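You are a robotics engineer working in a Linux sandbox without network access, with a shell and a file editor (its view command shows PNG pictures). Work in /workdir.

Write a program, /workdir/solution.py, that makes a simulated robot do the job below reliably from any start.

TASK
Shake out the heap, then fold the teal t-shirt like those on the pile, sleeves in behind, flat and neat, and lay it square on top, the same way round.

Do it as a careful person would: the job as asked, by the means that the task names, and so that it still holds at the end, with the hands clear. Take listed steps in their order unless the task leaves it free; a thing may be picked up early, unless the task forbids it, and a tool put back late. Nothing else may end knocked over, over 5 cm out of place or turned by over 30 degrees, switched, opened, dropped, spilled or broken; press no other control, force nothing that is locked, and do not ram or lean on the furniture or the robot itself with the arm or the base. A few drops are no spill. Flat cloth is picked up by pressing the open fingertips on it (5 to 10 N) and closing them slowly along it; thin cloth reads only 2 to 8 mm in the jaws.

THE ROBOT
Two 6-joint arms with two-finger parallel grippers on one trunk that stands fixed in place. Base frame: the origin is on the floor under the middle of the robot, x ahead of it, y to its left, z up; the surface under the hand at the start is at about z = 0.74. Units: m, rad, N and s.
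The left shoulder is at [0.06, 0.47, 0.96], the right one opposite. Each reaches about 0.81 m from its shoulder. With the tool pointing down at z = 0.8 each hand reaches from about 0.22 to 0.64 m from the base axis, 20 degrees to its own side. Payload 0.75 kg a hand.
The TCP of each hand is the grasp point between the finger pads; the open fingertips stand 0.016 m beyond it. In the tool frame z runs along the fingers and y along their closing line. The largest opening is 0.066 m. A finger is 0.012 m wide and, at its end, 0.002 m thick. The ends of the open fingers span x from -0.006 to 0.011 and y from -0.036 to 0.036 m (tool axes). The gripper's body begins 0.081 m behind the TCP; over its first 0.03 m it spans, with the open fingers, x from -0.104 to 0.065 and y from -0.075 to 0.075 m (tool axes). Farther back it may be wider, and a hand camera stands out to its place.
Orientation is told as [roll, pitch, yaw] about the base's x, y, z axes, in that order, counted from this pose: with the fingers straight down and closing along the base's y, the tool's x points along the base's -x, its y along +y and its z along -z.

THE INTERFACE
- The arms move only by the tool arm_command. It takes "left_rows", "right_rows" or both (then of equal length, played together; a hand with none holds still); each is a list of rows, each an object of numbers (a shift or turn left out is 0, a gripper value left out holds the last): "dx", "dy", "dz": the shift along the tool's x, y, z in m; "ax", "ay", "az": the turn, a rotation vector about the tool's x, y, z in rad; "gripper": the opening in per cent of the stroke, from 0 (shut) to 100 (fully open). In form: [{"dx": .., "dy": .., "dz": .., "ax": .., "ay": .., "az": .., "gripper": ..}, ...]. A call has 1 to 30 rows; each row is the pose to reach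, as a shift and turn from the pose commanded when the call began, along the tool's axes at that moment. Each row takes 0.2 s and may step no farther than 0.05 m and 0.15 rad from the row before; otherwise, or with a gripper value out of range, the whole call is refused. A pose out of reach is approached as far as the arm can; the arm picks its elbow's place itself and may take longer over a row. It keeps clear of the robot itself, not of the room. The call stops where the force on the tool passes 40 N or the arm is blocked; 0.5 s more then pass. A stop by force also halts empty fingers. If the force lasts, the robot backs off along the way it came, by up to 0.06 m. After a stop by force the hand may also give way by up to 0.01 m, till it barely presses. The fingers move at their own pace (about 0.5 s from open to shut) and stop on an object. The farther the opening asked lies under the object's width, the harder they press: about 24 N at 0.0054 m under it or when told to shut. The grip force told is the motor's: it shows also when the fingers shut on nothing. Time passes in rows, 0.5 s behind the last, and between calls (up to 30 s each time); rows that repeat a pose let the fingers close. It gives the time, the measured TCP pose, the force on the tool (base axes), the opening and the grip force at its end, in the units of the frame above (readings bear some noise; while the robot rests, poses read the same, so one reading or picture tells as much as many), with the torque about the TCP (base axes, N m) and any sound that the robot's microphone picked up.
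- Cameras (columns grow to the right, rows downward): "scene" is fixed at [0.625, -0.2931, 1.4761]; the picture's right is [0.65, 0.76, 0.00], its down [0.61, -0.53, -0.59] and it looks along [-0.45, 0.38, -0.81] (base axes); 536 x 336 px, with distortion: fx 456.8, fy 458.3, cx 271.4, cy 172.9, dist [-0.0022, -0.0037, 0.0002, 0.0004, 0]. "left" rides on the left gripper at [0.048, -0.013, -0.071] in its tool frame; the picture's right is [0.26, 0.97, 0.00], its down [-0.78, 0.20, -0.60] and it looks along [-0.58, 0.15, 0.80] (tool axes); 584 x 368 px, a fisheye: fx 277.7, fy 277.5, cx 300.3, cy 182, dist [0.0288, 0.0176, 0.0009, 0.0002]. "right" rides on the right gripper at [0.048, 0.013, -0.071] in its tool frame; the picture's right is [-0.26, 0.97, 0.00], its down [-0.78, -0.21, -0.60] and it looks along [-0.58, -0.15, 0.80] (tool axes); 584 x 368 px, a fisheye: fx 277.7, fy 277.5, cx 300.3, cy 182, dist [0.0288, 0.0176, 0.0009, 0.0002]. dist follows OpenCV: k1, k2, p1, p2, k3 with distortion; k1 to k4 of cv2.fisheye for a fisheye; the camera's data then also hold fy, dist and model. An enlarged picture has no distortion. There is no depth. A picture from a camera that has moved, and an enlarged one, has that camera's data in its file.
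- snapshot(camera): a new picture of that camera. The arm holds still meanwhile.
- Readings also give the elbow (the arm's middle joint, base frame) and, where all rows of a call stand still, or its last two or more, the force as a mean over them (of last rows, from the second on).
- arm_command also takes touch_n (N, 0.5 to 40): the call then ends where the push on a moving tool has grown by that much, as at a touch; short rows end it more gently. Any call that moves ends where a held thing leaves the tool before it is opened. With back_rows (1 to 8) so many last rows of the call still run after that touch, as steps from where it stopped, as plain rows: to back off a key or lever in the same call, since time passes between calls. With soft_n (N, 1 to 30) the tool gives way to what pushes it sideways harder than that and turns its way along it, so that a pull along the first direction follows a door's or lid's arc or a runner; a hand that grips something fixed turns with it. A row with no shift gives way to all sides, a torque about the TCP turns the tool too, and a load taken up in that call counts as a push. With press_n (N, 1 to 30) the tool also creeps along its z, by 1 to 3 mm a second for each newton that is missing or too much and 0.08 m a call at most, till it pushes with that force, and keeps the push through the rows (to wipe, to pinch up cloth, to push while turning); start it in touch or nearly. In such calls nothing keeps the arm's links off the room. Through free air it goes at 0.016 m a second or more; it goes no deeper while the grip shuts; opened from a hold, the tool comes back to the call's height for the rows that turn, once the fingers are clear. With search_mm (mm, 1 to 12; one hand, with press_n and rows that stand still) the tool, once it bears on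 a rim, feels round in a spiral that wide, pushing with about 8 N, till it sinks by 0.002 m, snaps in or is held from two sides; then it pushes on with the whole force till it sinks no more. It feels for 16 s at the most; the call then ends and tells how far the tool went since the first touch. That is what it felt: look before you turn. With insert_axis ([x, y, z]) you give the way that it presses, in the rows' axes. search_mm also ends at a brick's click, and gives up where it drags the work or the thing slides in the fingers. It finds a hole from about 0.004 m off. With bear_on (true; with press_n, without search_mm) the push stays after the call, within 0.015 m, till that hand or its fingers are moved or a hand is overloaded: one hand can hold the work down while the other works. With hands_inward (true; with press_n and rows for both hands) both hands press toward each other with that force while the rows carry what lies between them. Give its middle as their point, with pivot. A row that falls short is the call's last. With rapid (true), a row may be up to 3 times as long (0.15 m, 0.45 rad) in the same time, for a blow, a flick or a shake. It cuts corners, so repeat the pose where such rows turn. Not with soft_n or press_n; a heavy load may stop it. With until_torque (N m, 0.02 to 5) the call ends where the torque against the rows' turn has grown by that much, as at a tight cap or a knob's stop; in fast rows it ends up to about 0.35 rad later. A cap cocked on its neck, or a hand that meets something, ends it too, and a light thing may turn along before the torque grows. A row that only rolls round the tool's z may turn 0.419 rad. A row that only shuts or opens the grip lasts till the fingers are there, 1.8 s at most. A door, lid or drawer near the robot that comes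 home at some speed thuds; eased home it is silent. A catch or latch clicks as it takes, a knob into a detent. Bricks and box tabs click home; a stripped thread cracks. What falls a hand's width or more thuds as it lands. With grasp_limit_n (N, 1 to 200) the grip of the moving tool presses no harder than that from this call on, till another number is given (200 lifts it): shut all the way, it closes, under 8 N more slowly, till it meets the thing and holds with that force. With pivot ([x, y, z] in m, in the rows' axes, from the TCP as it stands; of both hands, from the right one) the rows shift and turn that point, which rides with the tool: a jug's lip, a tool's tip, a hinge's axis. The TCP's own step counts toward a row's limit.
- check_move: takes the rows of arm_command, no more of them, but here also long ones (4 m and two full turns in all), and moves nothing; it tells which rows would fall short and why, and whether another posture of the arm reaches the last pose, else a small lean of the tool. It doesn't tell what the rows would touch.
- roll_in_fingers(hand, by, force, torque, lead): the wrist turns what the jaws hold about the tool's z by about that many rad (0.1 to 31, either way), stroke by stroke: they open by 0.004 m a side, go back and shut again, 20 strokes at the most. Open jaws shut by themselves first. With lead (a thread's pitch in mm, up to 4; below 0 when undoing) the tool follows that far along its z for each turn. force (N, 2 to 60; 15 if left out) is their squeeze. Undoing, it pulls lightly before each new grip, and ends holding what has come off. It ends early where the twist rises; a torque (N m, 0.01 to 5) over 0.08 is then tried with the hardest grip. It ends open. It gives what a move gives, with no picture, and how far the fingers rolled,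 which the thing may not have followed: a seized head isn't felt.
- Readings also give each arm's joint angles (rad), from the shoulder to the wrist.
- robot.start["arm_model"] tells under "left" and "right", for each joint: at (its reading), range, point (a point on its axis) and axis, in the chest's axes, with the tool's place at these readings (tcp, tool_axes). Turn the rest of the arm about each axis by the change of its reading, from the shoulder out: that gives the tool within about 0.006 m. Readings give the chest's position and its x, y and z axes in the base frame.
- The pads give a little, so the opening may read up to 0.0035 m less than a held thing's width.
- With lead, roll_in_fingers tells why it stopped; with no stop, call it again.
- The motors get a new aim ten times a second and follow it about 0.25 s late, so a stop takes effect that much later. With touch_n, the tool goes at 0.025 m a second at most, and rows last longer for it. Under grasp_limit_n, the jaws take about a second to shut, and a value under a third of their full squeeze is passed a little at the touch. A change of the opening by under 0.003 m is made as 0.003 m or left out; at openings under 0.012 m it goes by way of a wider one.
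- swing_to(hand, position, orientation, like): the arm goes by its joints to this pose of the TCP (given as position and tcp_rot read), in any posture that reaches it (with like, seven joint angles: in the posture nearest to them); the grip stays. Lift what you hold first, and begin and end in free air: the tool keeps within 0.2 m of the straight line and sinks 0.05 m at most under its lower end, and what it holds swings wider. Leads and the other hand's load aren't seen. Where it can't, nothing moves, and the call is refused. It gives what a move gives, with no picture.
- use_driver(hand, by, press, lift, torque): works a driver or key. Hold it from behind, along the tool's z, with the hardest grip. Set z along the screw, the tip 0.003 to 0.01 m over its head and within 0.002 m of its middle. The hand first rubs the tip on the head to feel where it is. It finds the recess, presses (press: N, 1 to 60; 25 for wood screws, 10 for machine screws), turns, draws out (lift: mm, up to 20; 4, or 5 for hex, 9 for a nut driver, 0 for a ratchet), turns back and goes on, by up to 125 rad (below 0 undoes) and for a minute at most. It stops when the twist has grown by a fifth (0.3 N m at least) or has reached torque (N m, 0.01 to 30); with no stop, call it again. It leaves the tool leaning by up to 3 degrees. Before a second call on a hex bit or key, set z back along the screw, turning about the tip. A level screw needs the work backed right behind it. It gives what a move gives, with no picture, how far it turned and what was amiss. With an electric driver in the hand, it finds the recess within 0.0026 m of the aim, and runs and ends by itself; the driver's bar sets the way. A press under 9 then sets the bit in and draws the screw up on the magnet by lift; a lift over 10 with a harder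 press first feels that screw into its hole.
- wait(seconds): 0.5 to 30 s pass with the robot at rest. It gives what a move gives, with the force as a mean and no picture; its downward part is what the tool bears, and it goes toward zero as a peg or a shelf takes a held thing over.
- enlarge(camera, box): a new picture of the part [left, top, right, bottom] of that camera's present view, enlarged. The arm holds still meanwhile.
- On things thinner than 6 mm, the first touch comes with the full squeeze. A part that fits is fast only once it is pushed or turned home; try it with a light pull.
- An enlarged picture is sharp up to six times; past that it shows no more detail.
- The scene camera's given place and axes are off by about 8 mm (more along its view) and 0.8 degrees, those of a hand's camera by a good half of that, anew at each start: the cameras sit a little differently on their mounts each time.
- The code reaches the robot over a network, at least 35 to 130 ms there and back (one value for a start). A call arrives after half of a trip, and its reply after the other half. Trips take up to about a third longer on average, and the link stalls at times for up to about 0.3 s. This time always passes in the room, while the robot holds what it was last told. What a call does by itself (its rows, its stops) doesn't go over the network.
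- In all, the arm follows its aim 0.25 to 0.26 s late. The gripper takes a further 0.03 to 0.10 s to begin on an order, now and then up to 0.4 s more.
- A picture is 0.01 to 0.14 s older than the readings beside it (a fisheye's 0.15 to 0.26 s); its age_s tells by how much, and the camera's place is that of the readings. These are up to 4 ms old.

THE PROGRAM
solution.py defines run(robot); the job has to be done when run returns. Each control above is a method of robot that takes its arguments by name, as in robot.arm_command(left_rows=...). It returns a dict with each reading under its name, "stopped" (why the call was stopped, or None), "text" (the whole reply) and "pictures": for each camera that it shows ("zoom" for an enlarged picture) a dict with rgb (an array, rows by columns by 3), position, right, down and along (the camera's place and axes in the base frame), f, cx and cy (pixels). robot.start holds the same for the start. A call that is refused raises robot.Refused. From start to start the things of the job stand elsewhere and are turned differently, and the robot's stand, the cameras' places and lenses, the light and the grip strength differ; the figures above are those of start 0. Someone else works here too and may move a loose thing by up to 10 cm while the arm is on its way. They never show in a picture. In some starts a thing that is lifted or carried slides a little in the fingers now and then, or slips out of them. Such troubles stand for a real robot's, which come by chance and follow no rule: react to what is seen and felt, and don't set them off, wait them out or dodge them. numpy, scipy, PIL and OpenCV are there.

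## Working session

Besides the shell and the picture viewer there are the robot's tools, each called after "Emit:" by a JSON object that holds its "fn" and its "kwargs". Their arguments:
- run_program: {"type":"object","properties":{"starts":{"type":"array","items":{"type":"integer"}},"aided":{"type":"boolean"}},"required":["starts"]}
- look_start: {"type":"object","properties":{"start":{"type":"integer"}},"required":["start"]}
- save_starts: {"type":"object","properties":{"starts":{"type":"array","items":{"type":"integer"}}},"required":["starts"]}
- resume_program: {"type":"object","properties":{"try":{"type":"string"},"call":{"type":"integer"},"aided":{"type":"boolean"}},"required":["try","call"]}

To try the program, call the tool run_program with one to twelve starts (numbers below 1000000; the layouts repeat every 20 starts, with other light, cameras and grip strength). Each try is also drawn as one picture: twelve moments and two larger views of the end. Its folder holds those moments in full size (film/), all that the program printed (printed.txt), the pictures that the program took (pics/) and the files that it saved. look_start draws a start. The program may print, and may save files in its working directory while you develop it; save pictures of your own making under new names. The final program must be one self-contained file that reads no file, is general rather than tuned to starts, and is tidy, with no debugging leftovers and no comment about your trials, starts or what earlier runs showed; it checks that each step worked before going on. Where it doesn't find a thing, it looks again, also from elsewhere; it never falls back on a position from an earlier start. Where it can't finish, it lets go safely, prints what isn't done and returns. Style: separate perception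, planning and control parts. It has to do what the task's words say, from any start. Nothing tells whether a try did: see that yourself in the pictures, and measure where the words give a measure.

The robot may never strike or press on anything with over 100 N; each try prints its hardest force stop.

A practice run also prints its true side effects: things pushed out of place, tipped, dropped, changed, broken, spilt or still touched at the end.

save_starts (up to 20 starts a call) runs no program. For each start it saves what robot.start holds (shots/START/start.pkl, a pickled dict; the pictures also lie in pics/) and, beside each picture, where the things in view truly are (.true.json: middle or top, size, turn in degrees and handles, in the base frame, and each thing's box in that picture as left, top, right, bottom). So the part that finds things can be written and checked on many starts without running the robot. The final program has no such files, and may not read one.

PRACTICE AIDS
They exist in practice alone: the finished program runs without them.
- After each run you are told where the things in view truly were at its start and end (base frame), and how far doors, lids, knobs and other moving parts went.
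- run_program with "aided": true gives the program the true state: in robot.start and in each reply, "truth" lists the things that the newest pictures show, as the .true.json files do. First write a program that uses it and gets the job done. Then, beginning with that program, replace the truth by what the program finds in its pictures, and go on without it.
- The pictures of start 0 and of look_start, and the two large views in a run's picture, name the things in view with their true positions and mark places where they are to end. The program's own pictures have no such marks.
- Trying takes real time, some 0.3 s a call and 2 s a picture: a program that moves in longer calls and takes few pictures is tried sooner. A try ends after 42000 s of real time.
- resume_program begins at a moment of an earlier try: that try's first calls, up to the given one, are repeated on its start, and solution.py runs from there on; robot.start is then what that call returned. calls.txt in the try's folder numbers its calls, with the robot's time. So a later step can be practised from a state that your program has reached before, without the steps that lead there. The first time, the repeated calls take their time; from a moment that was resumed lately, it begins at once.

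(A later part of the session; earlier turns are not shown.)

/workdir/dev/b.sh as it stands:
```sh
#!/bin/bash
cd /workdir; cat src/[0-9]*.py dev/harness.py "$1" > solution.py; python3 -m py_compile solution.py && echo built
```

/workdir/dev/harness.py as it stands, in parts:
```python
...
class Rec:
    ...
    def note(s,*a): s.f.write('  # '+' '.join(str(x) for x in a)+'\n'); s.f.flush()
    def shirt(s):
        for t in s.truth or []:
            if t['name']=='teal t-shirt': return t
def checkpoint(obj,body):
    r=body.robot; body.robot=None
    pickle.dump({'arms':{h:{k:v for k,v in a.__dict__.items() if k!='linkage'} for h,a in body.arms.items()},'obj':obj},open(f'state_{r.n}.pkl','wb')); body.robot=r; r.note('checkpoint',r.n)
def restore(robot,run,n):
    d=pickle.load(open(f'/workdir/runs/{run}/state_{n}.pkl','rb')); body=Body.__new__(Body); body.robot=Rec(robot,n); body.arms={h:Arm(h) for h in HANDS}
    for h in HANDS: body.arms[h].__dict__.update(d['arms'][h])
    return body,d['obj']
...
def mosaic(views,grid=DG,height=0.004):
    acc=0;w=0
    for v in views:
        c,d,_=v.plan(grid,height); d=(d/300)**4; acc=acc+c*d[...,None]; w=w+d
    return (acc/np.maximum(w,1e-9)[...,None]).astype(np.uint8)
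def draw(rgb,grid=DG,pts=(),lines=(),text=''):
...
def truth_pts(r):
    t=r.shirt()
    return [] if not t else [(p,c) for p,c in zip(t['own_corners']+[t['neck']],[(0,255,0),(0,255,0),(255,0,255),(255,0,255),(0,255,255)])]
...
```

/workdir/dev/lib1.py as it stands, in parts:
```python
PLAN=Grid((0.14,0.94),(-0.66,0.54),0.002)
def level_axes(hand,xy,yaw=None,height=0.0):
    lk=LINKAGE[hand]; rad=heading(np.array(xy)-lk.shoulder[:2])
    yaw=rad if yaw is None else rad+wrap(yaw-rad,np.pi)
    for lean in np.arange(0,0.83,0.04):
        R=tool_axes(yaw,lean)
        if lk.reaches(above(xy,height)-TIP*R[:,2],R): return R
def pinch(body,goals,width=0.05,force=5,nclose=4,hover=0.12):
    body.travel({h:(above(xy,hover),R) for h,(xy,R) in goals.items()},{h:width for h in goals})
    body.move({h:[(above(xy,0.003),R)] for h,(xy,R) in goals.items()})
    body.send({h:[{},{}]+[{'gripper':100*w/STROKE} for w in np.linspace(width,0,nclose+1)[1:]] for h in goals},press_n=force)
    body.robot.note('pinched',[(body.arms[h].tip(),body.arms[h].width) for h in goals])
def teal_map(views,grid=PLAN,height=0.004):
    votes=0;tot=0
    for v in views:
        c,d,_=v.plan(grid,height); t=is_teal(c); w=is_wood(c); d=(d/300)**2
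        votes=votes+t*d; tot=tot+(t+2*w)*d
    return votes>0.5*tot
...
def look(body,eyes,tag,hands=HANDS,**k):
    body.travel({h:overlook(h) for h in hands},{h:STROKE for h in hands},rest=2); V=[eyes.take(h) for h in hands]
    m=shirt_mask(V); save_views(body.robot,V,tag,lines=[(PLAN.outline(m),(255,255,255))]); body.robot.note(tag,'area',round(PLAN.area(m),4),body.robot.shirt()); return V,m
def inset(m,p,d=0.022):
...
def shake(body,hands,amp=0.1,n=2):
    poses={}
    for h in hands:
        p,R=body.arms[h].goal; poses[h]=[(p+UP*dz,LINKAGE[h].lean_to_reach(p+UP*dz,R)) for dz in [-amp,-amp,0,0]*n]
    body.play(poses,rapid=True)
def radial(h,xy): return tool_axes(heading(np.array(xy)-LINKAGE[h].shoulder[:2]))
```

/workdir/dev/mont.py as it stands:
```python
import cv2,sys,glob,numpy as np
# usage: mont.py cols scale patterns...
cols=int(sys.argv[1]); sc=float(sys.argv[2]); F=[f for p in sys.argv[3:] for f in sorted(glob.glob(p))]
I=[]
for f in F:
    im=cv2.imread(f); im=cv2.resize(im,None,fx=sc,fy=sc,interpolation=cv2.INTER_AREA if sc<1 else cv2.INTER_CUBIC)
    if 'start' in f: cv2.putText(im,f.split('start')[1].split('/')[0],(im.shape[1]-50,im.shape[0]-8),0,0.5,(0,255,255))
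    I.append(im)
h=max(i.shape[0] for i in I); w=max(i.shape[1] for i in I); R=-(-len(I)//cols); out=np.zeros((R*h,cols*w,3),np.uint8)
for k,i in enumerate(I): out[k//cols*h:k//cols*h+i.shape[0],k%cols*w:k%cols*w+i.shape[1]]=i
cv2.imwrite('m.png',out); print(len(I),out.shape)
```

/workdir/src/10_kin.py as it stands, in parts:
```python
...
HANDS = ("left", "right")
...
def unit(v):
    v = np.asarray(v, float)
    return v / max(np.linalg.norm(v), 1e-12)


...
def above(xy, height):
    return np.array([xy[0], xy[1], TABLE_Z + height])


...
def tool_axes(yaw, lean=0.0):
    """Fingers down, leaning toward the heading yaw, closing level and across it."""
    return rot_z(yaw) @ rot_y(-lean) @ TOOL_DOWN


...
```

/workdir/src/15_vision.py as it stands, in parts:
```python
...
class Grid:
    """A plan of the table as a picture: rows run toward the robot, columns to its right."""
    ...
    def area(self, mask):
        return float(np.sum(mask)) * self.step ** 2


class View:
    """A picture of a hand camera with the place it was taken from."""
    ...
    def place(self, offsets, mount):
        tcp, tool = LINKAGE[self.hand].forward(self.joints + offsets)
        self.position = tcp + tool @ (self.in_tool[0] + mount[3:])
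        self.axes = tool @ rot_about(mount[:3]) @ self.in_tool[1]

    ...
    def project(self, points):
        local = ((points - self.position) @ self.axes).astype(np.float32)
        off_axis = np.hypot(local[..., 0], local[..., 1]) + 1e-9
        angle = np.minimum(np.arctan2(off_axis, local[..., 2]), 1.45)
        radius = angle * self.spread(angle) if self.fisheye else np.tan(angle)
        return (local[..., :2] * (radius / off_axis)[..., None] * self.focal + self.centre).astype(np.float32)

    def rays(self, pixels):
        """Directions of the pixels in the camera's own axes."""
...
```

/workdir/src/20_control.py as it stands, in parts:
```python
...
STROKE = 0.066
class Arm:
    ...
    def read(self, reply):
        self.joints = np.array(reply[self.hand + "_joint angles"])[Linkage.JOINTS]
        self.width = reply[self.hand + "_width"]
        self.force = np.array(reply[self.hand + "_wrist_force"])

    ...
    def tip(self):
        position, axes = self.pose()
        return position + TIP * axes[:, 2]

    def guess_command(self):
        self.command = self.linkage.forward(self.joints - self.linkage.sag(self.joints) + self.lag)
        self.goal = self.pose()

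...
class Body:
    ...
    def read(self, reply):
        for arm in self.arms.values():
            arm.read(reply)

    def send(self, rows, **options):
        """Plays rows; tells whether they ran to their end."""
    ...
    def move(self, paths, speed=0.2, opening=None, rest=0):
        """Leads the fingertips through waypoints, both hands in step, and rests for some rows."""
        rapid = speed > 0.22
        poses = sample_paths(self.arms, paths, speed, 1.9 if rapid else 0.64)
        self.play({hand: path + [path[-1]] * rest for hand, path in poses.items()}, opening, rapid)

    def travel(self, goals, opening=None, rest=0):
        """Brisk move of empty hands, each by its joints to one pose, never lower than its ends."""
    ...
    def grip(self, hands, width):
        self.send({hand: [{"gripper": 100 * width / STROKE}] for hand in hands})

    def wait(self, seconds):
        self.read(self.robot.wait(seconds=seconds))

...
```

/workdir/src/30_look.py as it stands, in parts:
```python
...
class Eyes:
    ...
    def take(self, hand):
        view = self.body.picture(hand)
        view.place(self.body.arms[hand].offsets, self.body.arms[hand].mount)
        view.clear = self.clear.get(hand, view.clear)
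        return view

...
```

View /workdir/m.png

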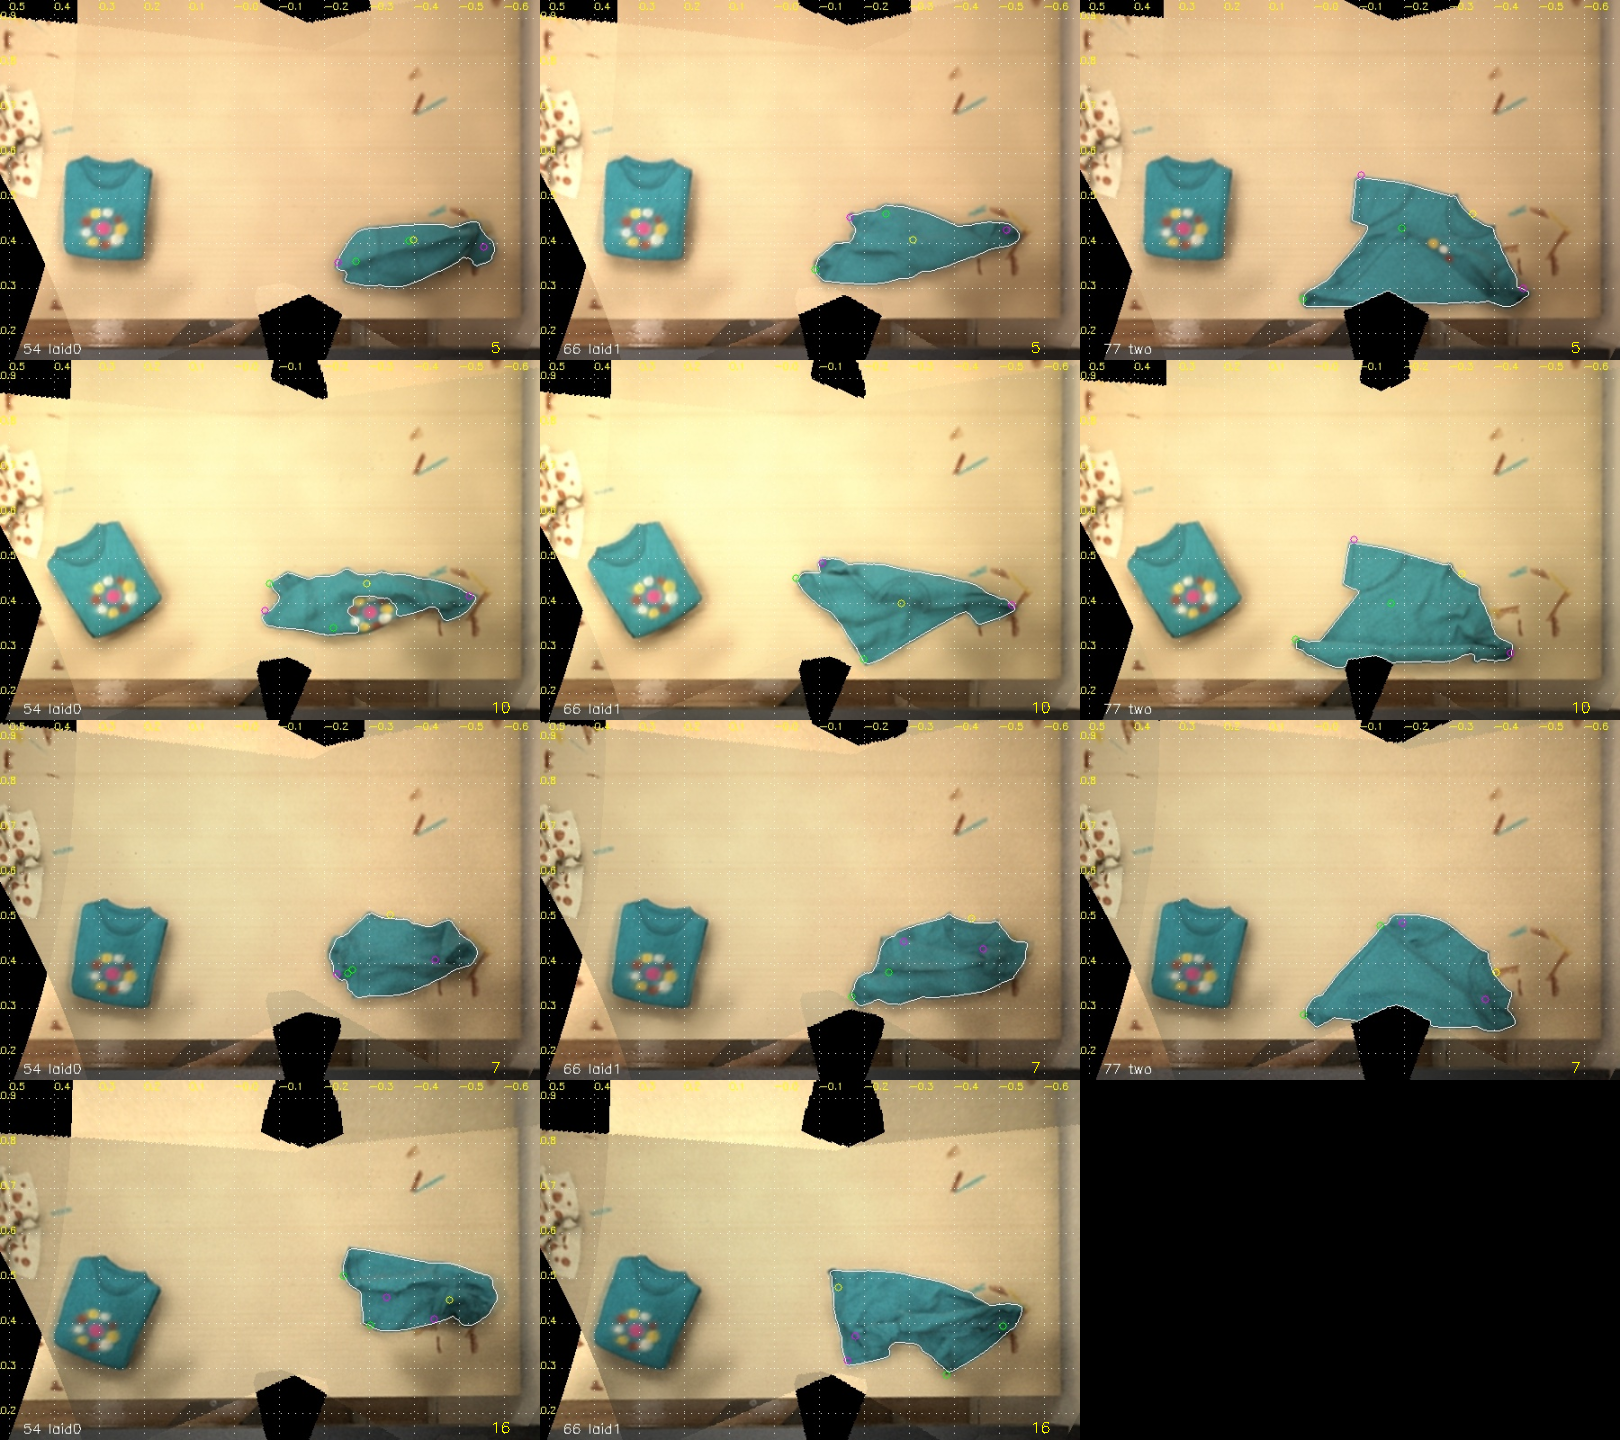

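```bash
cd /workdir; python3 - <<'EOF'
s=open('dev/lib1.py').read()
a=s.index('def pinch('); b=s.index('def teal_map')
s=s[:a]+'''def pinch(body,goals,width=0.05,depth=0.008,nclose=4,hover=0.10,level=0.0):
    body.travel({h:(above(xy,hover),R) for h,(xy,R) in goals.items()},{h:width for h in goals})
    body.move({h:[(above(xy,level-depth),R)] for h,(xy,R) in goals.items()})
    body.robot.note('down',[(body.arms[h].tip(),body.arms[h].force) for h in goals])
    body.send({h:[{'gripper':100*w/STROKE,'dz':0.0002*(i+1)} for i,w in enumerate(np.linspace(width,0,nclose+1)[1:])] for h in goals})
    body.robot.note('pinched',[(body.arms[h].tip(),body.arms[h].width) for h in goals])
def resume(robot,run,n):
    body,clear=restore(robot,run,n); eyes=Eyes(body); eyes.clear=clear; return body.robot,body,eyes
def closeup(body,eyes,tag,hands=HANDS,box=None):
    V=[]
    for h in hands:
        v=eyes.take(h); 
        c=v.project(np.array([[x,y,0.74] for x in box[:2] for y in box[2:]])); b=[int(max(0,c[:,0].min())),int(max(0,c[:,1].min())),int(min(584,c[:,0].max())),int(min(368,c[:,1].max()))]
        z=View(h,body.arms[h].joints,body.robot.enlarge(camera=h,box=b)['pictures']['zoom']); z.place(body.arms[h].offsets,body.arms[h].mount)
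        u,w=np.meshgrid(np.arange(z.rgb.shape[1]),np.arange(z.rgb.shape[0])); z.clear=cv2.remap(v.clear,v.project(z.position+z.rays(np.dstack([u,w]))@z.axes.T),None,cv2.INTER_NEAREST); z.clear[[0,-1]]=0; z.clear[:,[0,-1]]=0
        V.append(z)
    g=Grid(box[:2],box[2:],0.001); pickle.dump(([v.__dict__ for v in V],body.robot.truth),open(f'views_{body.robot.n:03d}_z{tag}.pkl','wb'))
    cv2.imwrite(f'zoom_{body.robot.n:03d}_{tag}.jpg',draw(mosaic(V,g),g,truth_pts(body.robot),text=tag)); return V
'''+s[b:]
s=s.replace("body.robot.note(tag,'area',round(PLAN.area(m),4),body.robot.shirt())","t=body.robot.shirt() or {}; body.robot.note(tag,'area',round(PLAN.area(m),4),[t.get(k) for k in ('own_corners','neck','lies_open','top_z')])")
open('dev/lib1.py','w').write(s)
EOF
cat dev/lib1.py > dev/e.py; cat >> dev/e.py <<'EOF'
def run(robot):
    r,body,eyes=resume(robot,'006_start5',77)
    a=np.array([0.285,0.005]); b=np.array([0.525,-0.115])
    pinch(body,{'left':(a,level_axes('left',a)),'right':(b,level_axes('right',b))})
    d=0.30
    def both(x,z): return {h:(above([x,-0.1+s*d/2],z),radial(h,[x,-0.1+s*d/2])) for h,s in(('left',1),('right',-1))}
    def path(*k): return {h:[both(*q)[h] for q in k] for h in HANDS}
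    body.move(path((0.42,0.55)),0.4); shake(body,HANDS,n=1); r.snapshot(camera='scene'); r.note(r.shirt())
    body.move(path((0.62,0.42),(0.62,0.38),(0.28,0.03)),0.3); body.grip(HANDS,STROKE)
    V,m=look(body,eyes,'side'); closeup(body,eyes,'side',box=(0.2,0.8,-0.45,0.15)); checkpoint(eyes.clear,body)
EOF
dev/b.sh dev/e.py
```

```text
built
```

Emit:
{"fn": "resume_program", "kwargs": {"try": "006_start5", "call": 77, "aided": true}}

```text
start 5: the program ran to its end; ended at 169 s after 15 calls; force stops 0; side effects: none; picture: runs/007_start5/film.png
truly, at the start (base frame, m): teal t-shirt middle [0.475, -0.086, 0.771], its own corners (two of the hem, then the upper outer ends) [[0.466, -0.126, 0.741], [0.447, -0.076, 0.742], [0.463, 0.034, 0.741], [0.531, -0.123, 0.741]], the middle of its top edge [0.475, -0.062, 0.783], 20% lying open; folded teal t-shirt middle [0.475, 0.277, 0.771], turned -94.0 degrees; folded teal t-shirt middle [0.485, 0.276, 0.75], turned -97.0 degrees
truly, at the end (base frame, m): teal t-shirt middle [0.401, -0.126, 0.747], its own corners (two of the hem, then the upper outer ends) [[0.258, 0.05, 0.748], [0.424, 0.038, 0.764], [0.593, -0.1, 0.741], [0.3, -0.243, 0.771]], the middle of its top edge [0.47, -0.298, 0.742], 74% lying open
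```

```bash
cd /workdir; d=$(ls -d runs/* | tail -1); cat $d/log.txt | cut -c1-250; cat $d/calls.txt | head -3; python3 dev/mont.py 3 1 "$d/zoom*" "$d/top*" "$d/pics/*scene.png"
```

```text
78 arm_command t=148.9 real=1 rapid=True | l n=8 [0.2921, -0.0006, 0.8633] F=[0.6, -0.3, 0.8] w=0.0501 | r n=8 [0.5293, -0.1214, 0.8596] F=[-1.4, -1.2, -0.1] w=0.0496 
79 arm_command t=150.2 real=4  | l n=3 [0.2914, -0.0038, 0.7592] F=[-0.9, 2.4, 9.2] w=0.0501 | r n=3 [0.532, -0.1188, 0.7575] F=[0.5, 1.1, 7.5] w=0.0496 
  # down [(array([ 0.291, -0.   ,  0.743]), array([-0.9,  2.4,  9.2])), (array([ 0.53 , -0.119,  0.741]), array([0.5, 1.1, 7.5]))]
80 arm_command t=157.4 real=73  | l n=4 [0.2875, -0.0067, 0.7592] F=[-1.8, 2.0, 8.6] w=0.0036 | r n=4 [0.5314, -0.1177, 0.7574] F=[-5.3, -2.9, 7.3] w=0.0039 
  # pinched [(array([ 0.288, -0.003,  0.742]), 0.0036), (array([ 0.53 , -0.119,  0.741]), 0.0039)]
81 arm_command t=159.6 real=14 rapid=True | l n=8 [0.4088, 0.0572, 1.3012] F=[2.2, -5.0, 3.9] w=0.0034 | r n=8 [0.4106, -0.2565, 1.3046] F=[1.8, 3.8, 3.6] w=0.0042 
82 arm_command t=161.5 real=10 rapid=True | l n=4 [0.4094, 0.0579, 1.3018] F=[-2.9, 1.0, -4.0] w=0.0034 | r n=4 [0.4132, -0.2571, 1.3016] F=[-2.3, 0.1, -4.2] w=0.0042 
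83 snapshot t=161.5 real=1 camera=scene 
  # {'name': 'teal t-shirt', 'centre': [0.406, -0.102, 1.138], 'corners': [[0.399, 0.073, 1.281], [0.4, -0.291, 1.108], [0.419, -0.273, 1.215], [0.411, 0.071, 1.267]], 'top_z': 1.318, 'own_corners': [[0.4, 0.071, 1.27], [0.417, 0.03, 1.09], [0.394, -
84 arm_command t=164.8 real=18 rapid=True | l n=13 [0.2839, 0.0393, 0.7929] F=[-0.4, -1.5, 0.9] w=0.0031 | r n=13 [0.2861, -0.2535, 0.7873] F=[0.4, 1.5, 0.5] w=0.0039 
85 arm_command t=166.0 real=6  | l n=1 [0.2841, 0.0419, 0.7902] F=[0.0, -1.3, 0.7] w=0.0658 | r n=1 [0.285, -0.2541, 0.7853] F=[0.0, 1.0, 1.3] w=0.0658 
86 arm_command t=168.6 real=8 rapid=True | l n=10 [0.2699, 0.086, 1.3845] F=[0.0, 0.6, -2.1] w=0.0658 | r n=10 [0.2716, -0.2292, 1.3913] F=[0.2, -0.4, -2.9] w=0.0658 
87 snapshot t=168.6 real=1 camera=left 
88 snapshot t=168.6 real=1 camera=right 
  # side area 0.1027 [[[0.258, 0.05, 0.748], [0.424, 0.038, 0.764], [0.593, -0.1, 0.741], [0.3, -0.243, 0.771]], [0.47, -0.298, 0.742], 0.74, 0.781]
89 snapshot t=168.6 real=1 camera=left 
90 enlarge t=168.6 real=1 camera=left box=[193, 68, 429, 290] 2.21 times; it has an f, cx and cy of its own
91 snapshot t=168.6 real=1 camera=right 
92 enlarge t=168.6 real=1 camera=right box=[154, 44, 401, 293] 2.00 times; it has an f, cx and cy of its own
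  # checkpoint 92
1 1.6 s arm_command
2 4.0 s arm_command
3 4.0 s snapshot
3 (600, 1800, 3)
```

View /workdir/m.png

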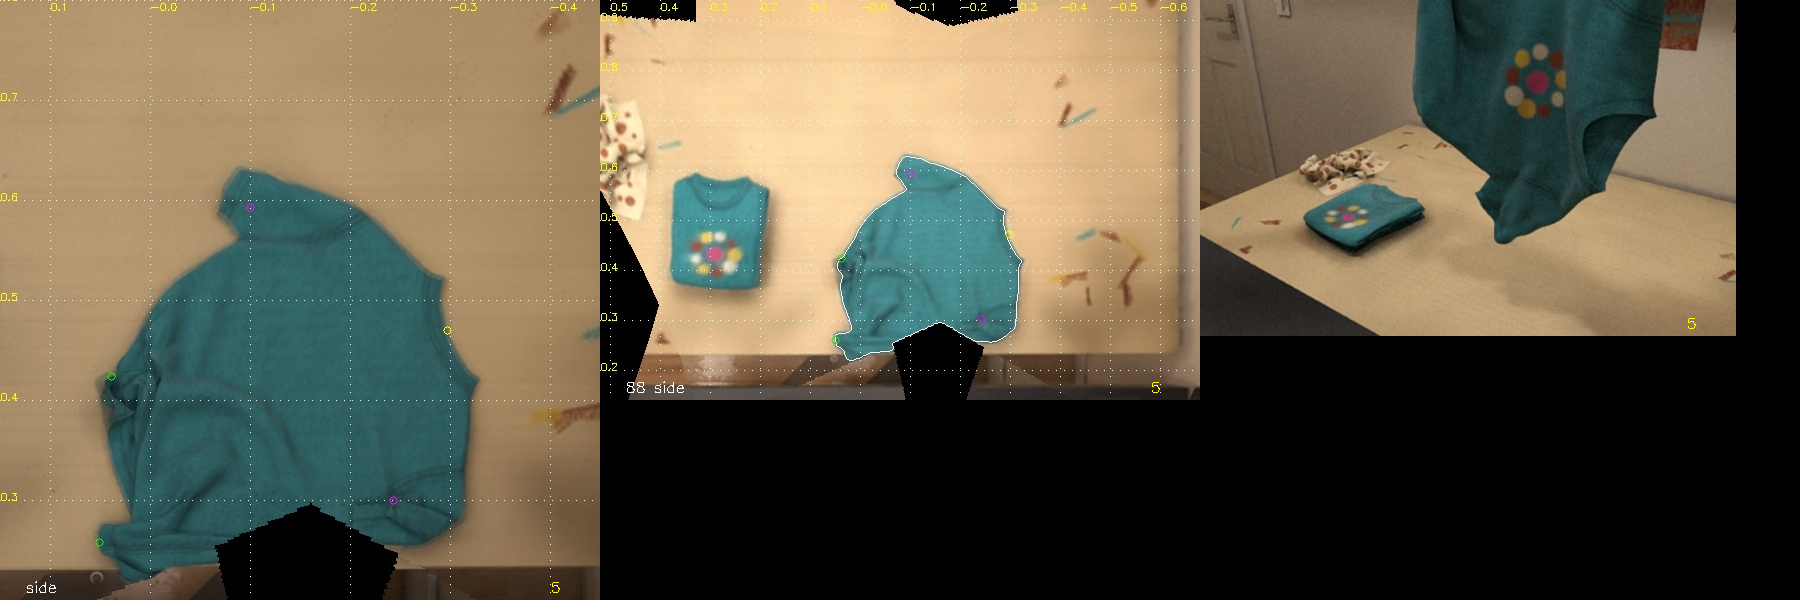

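```bash
cd /workdir; sed -i "s/'dz':0.0002\*(i+1)/'dz':0.0011*(i+1)/; s/depth=0.008,nclose=4/depth=0.005,nclose=5/" dev/lib1.py
cat >> dev/lib1.py <<'EOF'
def pull(body,h,a,b,lift=0.05,yaw=None,width=0.04,end=0.015):
    a=np.array(a);b=np.array(b); Ra=level_axes(h,a,yaw); pinch(body,{h:(a,Ra)},width)
    body.move({h:[(above(a,lift),Ra),(above(b,lift),Ra),(above(b,end),Ra)]}); body.grip([h],0.04); body.move({h:[(above(b,0.1),None)]},0.3)
EOF
cat dev/lib1.py > dev/e.py; cat >> dev/e.py <<'EOF'
def run(robot):
    r,body,eyes=resume(robot,'007_start5',92)
    pull(body,'left',(0.41,0.03),(0.555,0.055),0.06)
    V,m=look(body,eyes,'p1')
    t=r.shirt(); a=np.array(t['own_corners'][0][:2])+[0.015,-0.015]; b=np.array(t['own_corners'][1][:2])+[-0.015,-0.015]
    pinch(body,{'left':(b,level_axes('left',b)),'right':(a,level_axes('right',a))},0.04)
    d=0.27
    def both(x,z): return {h:(above([x,-0.05+s*d/2],z),radial(h,[x,-0.05+s*d/2])) for h,s in(('left',1),('right',-1))}
    def path(*k): return {h:[both(*q)[h] for q in k] for h in HANDS}
    body.move(path((0.42,0.5)),0.4); shake(body,HANDS,n=1); r.snapshot(camera='scene'); r.note(r.shirt()['own_corners'])
    body.move(path((0.6,0.42),(0.6,0.37),(0.28,0.025)),0.3); body.grip(HANDS,STROKE)
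    V,m=look(body,eyes,'hem'); closeup(body,eyes,'hem',box=(0.2,0.8,-0.35,0.25)); checkpoint(eyes.clear,body)
EOF
dev/b.sh dev/e.py
cat > dev/show.sh <<'EOF'
cd /workdir; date; d=$(ls -d runs/* | tail -1); grep -v 'snapshot\|enlarge' $d/log.txt | cut -c1-${2:-200} | tail -${1:-30}; python3 dev/mont.py 3 1 "$d/zoom*" "$d/top*" "$d/pics/*scene.png"
EOF
chmod +x dev/show.sh
```

```text
built
```

Emit:
{"fn": "resume_program", "kwargs": {"try": "007_start5", "call": 92, "aided": true}}

```text
start 5: the program crashed; ended at 183 s after 10 calls; force stops 0; side effects: none; picture: runs/008_start5/film.png
truly, at the start (base frame, m): teal t-shirt middle [0.475, -0.086, 0.771], its own corners (two of the hem, then the upper outer ends) [[0.466, -0.126, 0.741], [0.447, -0.076, 0.742], [0.463, 0.034, 0.741], [0.531, -0.123, 0.741]], the middle of its top edge [0.475, -0.062, 0.783], 20% lying open; folded teal t-shirt middle [0.475, 0.277, 0.771], turned -94.0 degrees; folded teal t-shirt middle [0.485, 0.276, 0.75], turned -97.0 degrees
truly, at the end (base frame, m): teal t-shirt middle [0.449, -0.103, 0.749], its own corners (two of the hem, then the upper outer ends) [[0.386, 0.091, 0.748], [0.547, 0.078, 0.765], [0.614, -0.114, 0.741], [0.316, -0.195, 0.77]], the middle of its top edge [0.464, -0.291, 0.742], 74% lying open; folded teal t-shirt middle [0.475, 0.277, 0.771], turned -94.0 degrees; folded teal t-shirt middle [0.485, 0.276, 0.75], turned -97.0 degrees
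Traceback (most recent call last):
  File "solution.py", line 681, in run
    pinch(body,{'left':(b,level_axes('left',b)),'right':(a,level_axes('right',a))},0.04)
    ~~~~~^^^^^^^^^^^^^^^^^^^^^^^^^^^^^^^^^^^^^^^^^^^^^^^^^^^^^^^^^^^^^^^^^^^^^^^^^^^^^^^
  File "solution.py", line 635, in pinch
    body.travel({h:(above(xy,hover),R) for h,(xy,R) in goals.items()},{h:width for h in goals})
    ~~~~~~~~~~~^^^^^^^^^^^^^^^^^^^^^^^^^^^^^^^^^^^^^^^^^^^^^^^^^^^^^^^^^^^^^^^^^^^^^^^^^^^^^^^^
  File "solution.py", line 510, in travel
    self.move(paths, 0.5, opening, rest)
    ~~~~~~~~~^^^^^^^^^^^^^^^^^^^^^^^^^^^
  File "solution.py", line 498, in move
    self.play({hand: path + [path[-1]] * rest for hand, path in poses.items()}, opening, rapid)
    ~~~~~~~~~^^^^^^^^^^^^^^^^^^^^^^^^^^^^^^^^^^^^^^^^^^^^^^^^^^^^^^^^^^^^^^^^^^^^^^^^^^^^^^^^^^
  File "solution.py", line 492, in play
    raise Trouble("an arm was stopped on its way")
<run_path>.Trouble: an arm was stopped on its way
```

```bash
/workdir/dev/show.sh
```

```text
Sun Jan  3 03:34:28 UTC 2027
93 arm_command t=171.3 real=1 rapid=True | l n=7 [0.4143, 0.0253, 0.8639] F=[0.8, -0.4, 0.7] w=0.0398 
94 arm_command t=172.5 real=3  | l n=3 [0.4154, 0.0233, 0.76] F=[0.2, 0.9, 3.8] w=0.0398 
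  # down [(array([0.414, 0.026, 0.744]), array([0.2, 0.9, 3.8]))]
95 arm_command t=174.1 real=10  | l n=5 [0.4151, 0.0209, 0.7593] F=[-3.5, 2.5, 9.5] w=0.0036 
  # pinched [(array([0.414, 0.024, 0.743]), 0.0036)]
96 arm_command t=176.4 real=15  | l n=8 [0.5574, 0.0556, 0.7696] F=[-3.7, 3.0, 0.7] w=0.0036 
97 arm_command t=177.4 real=4  | l n=1 [0.5578, 0.0553, 0.7698] F=[-2.6, 2.8, 1.1] w=0.0398 
98 arm_command t=178.4 real=4 rapid=True | l n=2 [0.5578, 0.0561, 0.8509] F=[0.4, 0.3, -1.2] w=0.0398 
99 arm_command t=180.8 real=2 rapid=True | l n=9 [0.2658, 0.0857, 1.3827] F=[1.3, -2.9, 5.0] w=0.0658 | r n=9 [0.2715, -0.2291, 1.3913] F=[-0.6, -0.6, -3.7] w=0.0658 
  # p1 area 0.1076 [[[0.386, 0.091, 0.748], [0.547, 0.078, 0.765], [0.614, -0.114, 0.741], [0.316, -0.195, 0.77]], [0.464, -0.291, 0.742], 0.74, 0.787]
102 arm_command t=182.7 real=1 rapid=True | l n=7 [0.4902, 0.024, 1.018] F=[-8.3, 11.2, -1.0] w=0.0398 | r n=7 [0.4307, 0.0056, 1.054] F=[4.4, -6.6, 0.2] w=0.0381 right hand out of reach, approached a
1 (400, 1800, 3)
```

```bash
cd /workdir; tail -1 runs/008_start5/log.txt | cut -c200-; python3 - <<'EOF'
import cv2,numpy as np
a=cv2.imread('runs/008_start5/top_101_p1.jpg')[80:400,130:470]; a=cv2.resize(a,None,fx=2,fy=2,interpolation=cv2.INTER_CUBIC)
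b=cv2.imread(sorted(__import__('glob').glob('runs/008_start5/film/*'))[-1]); b=cv2.resize(b,None,fx=640/b.shape[0],fy=640/b.shape[0])
cv2.imwrite('m.png',np.hstack([a,b]))
EOF
```

```text
as far as the arm can: row 5 (row 5: the arm would meet the other arm; short by 0.015 m and 0.052 rad)
```

View /workdir/m.png

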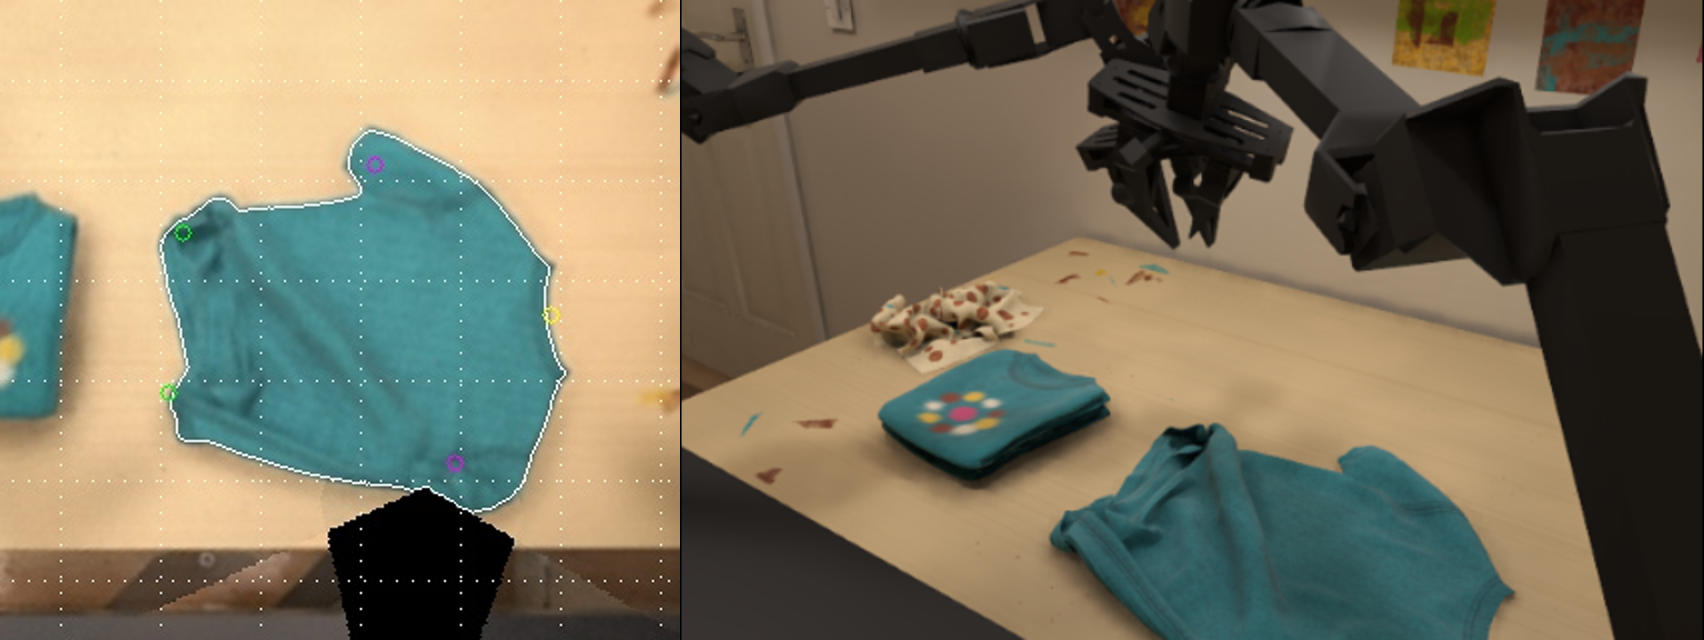

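```bash
cd /workdir; cat >> dev/lib1.py <<'EOF'
def stretch(body,most=0.12,force=4):
    a,b=[body.arms[h].goal for h in HANDS]; u=unit((a[0]-b[0])*[1,1,0]); rows={}
    for h,s in (('left',1),('right',-1)):
        d=body.arms[h].command[1].T@u*s*most/2; rows[h]=[dict(dx=float(d[0]*k/4),dy=float(d[1]*k/4),dz=float(d[2]*k/4)) for k in (1,2,3,4)]
    body.send(rows,touch_n=force)
    for h in HANDS: body.arms[h].guess_command()
    d=np.linalg.norm(body.arms['left'].tip()-body.arms['right'].tip()); body.robot.note('span',d); return d
def pair(d,yc,*keys,yaw=None):
    return {h:[(above([x,yc+s*d/2],z),radial(h,[0.42,yc+s*d/2]) if yaw is None else tool_axes(yaw)) for x,z in keys] for h,s in(('left',1),('right',-1))}
EOF
cat dev/lib1.py > dev/e.py; cat >> dev/e.py <<'EOF'
def run(robot):
    r,body,eyes=resume(robot,'007_start5',92); r.n=101
    body.read(r.wait(seconds=0.5))
    for h in HANDS: body.arms[h].guess_command()
    a=np.array([0.365,0.07]); b=np.array([0.555,0.06])
    body.travel({'left':(above(b,0.1),level_axes('left',b))},{'left':0.04})
    pinch(body,{'left':(b,level_axes('left',b)),'right':(a,tool_axes(1.1,0.6))},0.04)
    body.move(pair(0.21,-0.05,(0.42,0.48)),0.4); d=stretch(body,0.14); shake(body,HANDS,n=1); r.snapshot(camera='scene'); r.note(r.shirt()['own_corners'])
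    body.move(pair(d,-0.05,(0.6,0.42),(0.6,0.37),(0.28,0.02)),0.3); body.grip(HANDS,STROKE)
    V,m=look(body,eyes,'hem'); closeup(body,eyes,'hem',box=(0.2,0.8,-0.35,0.25)); checkpoint(eyes.clear,body)
EOF
dev/b.sh dev/e.py
```

```text
built
```

Emit:
{"fn": "resume_program", "kwargs": {"try": "008_start5", "call": 101, "aided": true}}

```text
start 5: the program ran to its end; ended at 201 s after 18 calls; force stops 0; side effects: none; picture: runs/009_start5/film.png
truly, at the start (base frame, m): teal t-shirt middle [0.475, -0.086, 0.771], its own corners (two of the hem, then the upper outer ends) [[0.466, -0.126, 0.741], [0.447, -0.076, 0.742], [0.463, 0.034, 0.741], [0.531, -0.123, 0.741]], the middle of its top edge [0.475, -0.062, 0.783], 20% lying open; folded teal t-shirt middle [0.475, 0.277, 0.771], turned -94.0 degrees; folded teal t-shirt middle [0.485, 0.276, 0.75], turned -97.0 degrees
truly, at the end (base frame, m): teal t-shirt middle [0.441, -0.072, 0.748], its own corners (two of the hem, then the upper outer ends) [[0.3, -0.133, 0.765], [0.269, 0.061, 0.762], [0.565, 0.023, 0.741], [0.504, -0.273, 0.744]], the middle of its top edge [0.642, -0.089, 0.742], 74% lying open
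```

```bash
/workdir/dev/show.sh 30 260
```

```text
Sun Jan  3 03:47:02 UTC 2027
102 wait t=182.1 real=1 seconds=0.5 
103 arm_command t=184.1 real=1 rapid=True | l n=7 [0.5549, 0.0618, 0.8529] F=[-4.1, 4.7, 0.6] w=0.0398 
104 arm_command t=186.1 real=1 rapid=True | l n=7 [0.5553, 0.0613, 0.853] F=[-1.8, 1.5, -0.1] w=0.0398 | r n=7 [0.3534, 0.0659, 0.8523] F=[0.2, 0.8, 0.1] w=0.0398 
105 arm_command t=187.3 real=3  | l n=3 [0.5565, 0.0593, 0.7601] F=[-5.1, 3.9, 10.3] w=0.0398 | r n=3 [0.3558, 0.0741, 0.7617] F=[-3.2, -4.7, 10.8] w=0.0398 
  # down [(array([0.558, 0.061, 0.743]), array([-5.1,  3.9, 10.3])), (array([0.366, 0.078, 0.747]), array([-3.2, -4.7, 10.8]))]
106 arm_command t=188.9 real=15  | l n=5 [0.5579, 0.0533, 0.7599] F=[-5.1, 4.3, 12.8] w=0.0042 | r n=5 [0.3602, 0.0774, 0.7615] F=[-2.0, -4.7, 12.9] w=0.0064 
  # pinched [(array([0.56 , 0.054, 0.744]), 0.0042), (array([0.37 , 0.082, 0.748]), 0.0064)]
107 arm_command t=190.9 real=17 rapid=True | l n=7 [0.4151, 0.0549, 1.2215] F=[0.8, -2.5, 0.5] w=0.0042 | r n=7 [0.4164, -0.1544, 1.2275] F=[1.6, 1.0, 0.1] w=0.0056 
108 arm_command t=192.0 real=7 touch_n=4 STOP=stopped in row 1 (right hand): the force on the tool changed by as much as was asked; the commanded pose now lies on the row's line, as far along as the tool got | l n=4 [0.4131, 0.056, 1.2228] F=[-3.5, 3.3, -3.9] 
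  # span 0.20102290918344262
109 arm_command t=193.8 real=13 rapid=True | l n=4 [0.4159, 0.0535, 1.2172] F=[-3.5, 4.0, -4.6] w=0.0042 | r n=4 [0.4186, -0.1524, 1.2211] F=[-3.6, -2.6, -4.1] w=0.0056 
  # [[0.437, -0.129, 1.201], [0.412, 0.059, 1.212], [0.425, 0.015, 0.9], [0.438, -0.193, 0.91]]
111 arm_command t=197.0 real=22 rapid=True | l n=12 [0.2825, 0.0428, 0.7776] F=[-0.1, -1.0, -0.2] w=0.0042 | r n=12 [0.2819, -0.1443, 0.7781] F=[0.7, 1.0, 1.0] w=0.0056 
112 arm_command t=198.2 real=9  | l n=1 [0.2824, 0.0433, 0.7762] F=[0.0, -0.5, 2.1] w=0.0661 | r n=1 [0.2806, -0.1455, 0.7753] F=[0.5, 1.4, -1.0] w=0.0661 
113 arm_command t=200.5 real=7 rapid=True | l n=9 [0.2726, 0.0813, 1.3849] F=[-0.9, 1.4, -2.7] w=0.0661 | r n=9 [0.2701, -0.2255, 1.3963] F=[-0.4, -0.5, -4.0] w=0.0661 
  # hem area 0.1043 [[[0.3, -0.133, 0.765], [0.269, 0.061, 0.762], [0.565, 0.023, 0.741], [0.504, -0.273, 0.744]], [0.642, -0.089, 0.742], 0.74, 0.779]
  # checkpoint 119
3 (600, 1800, 3)
```

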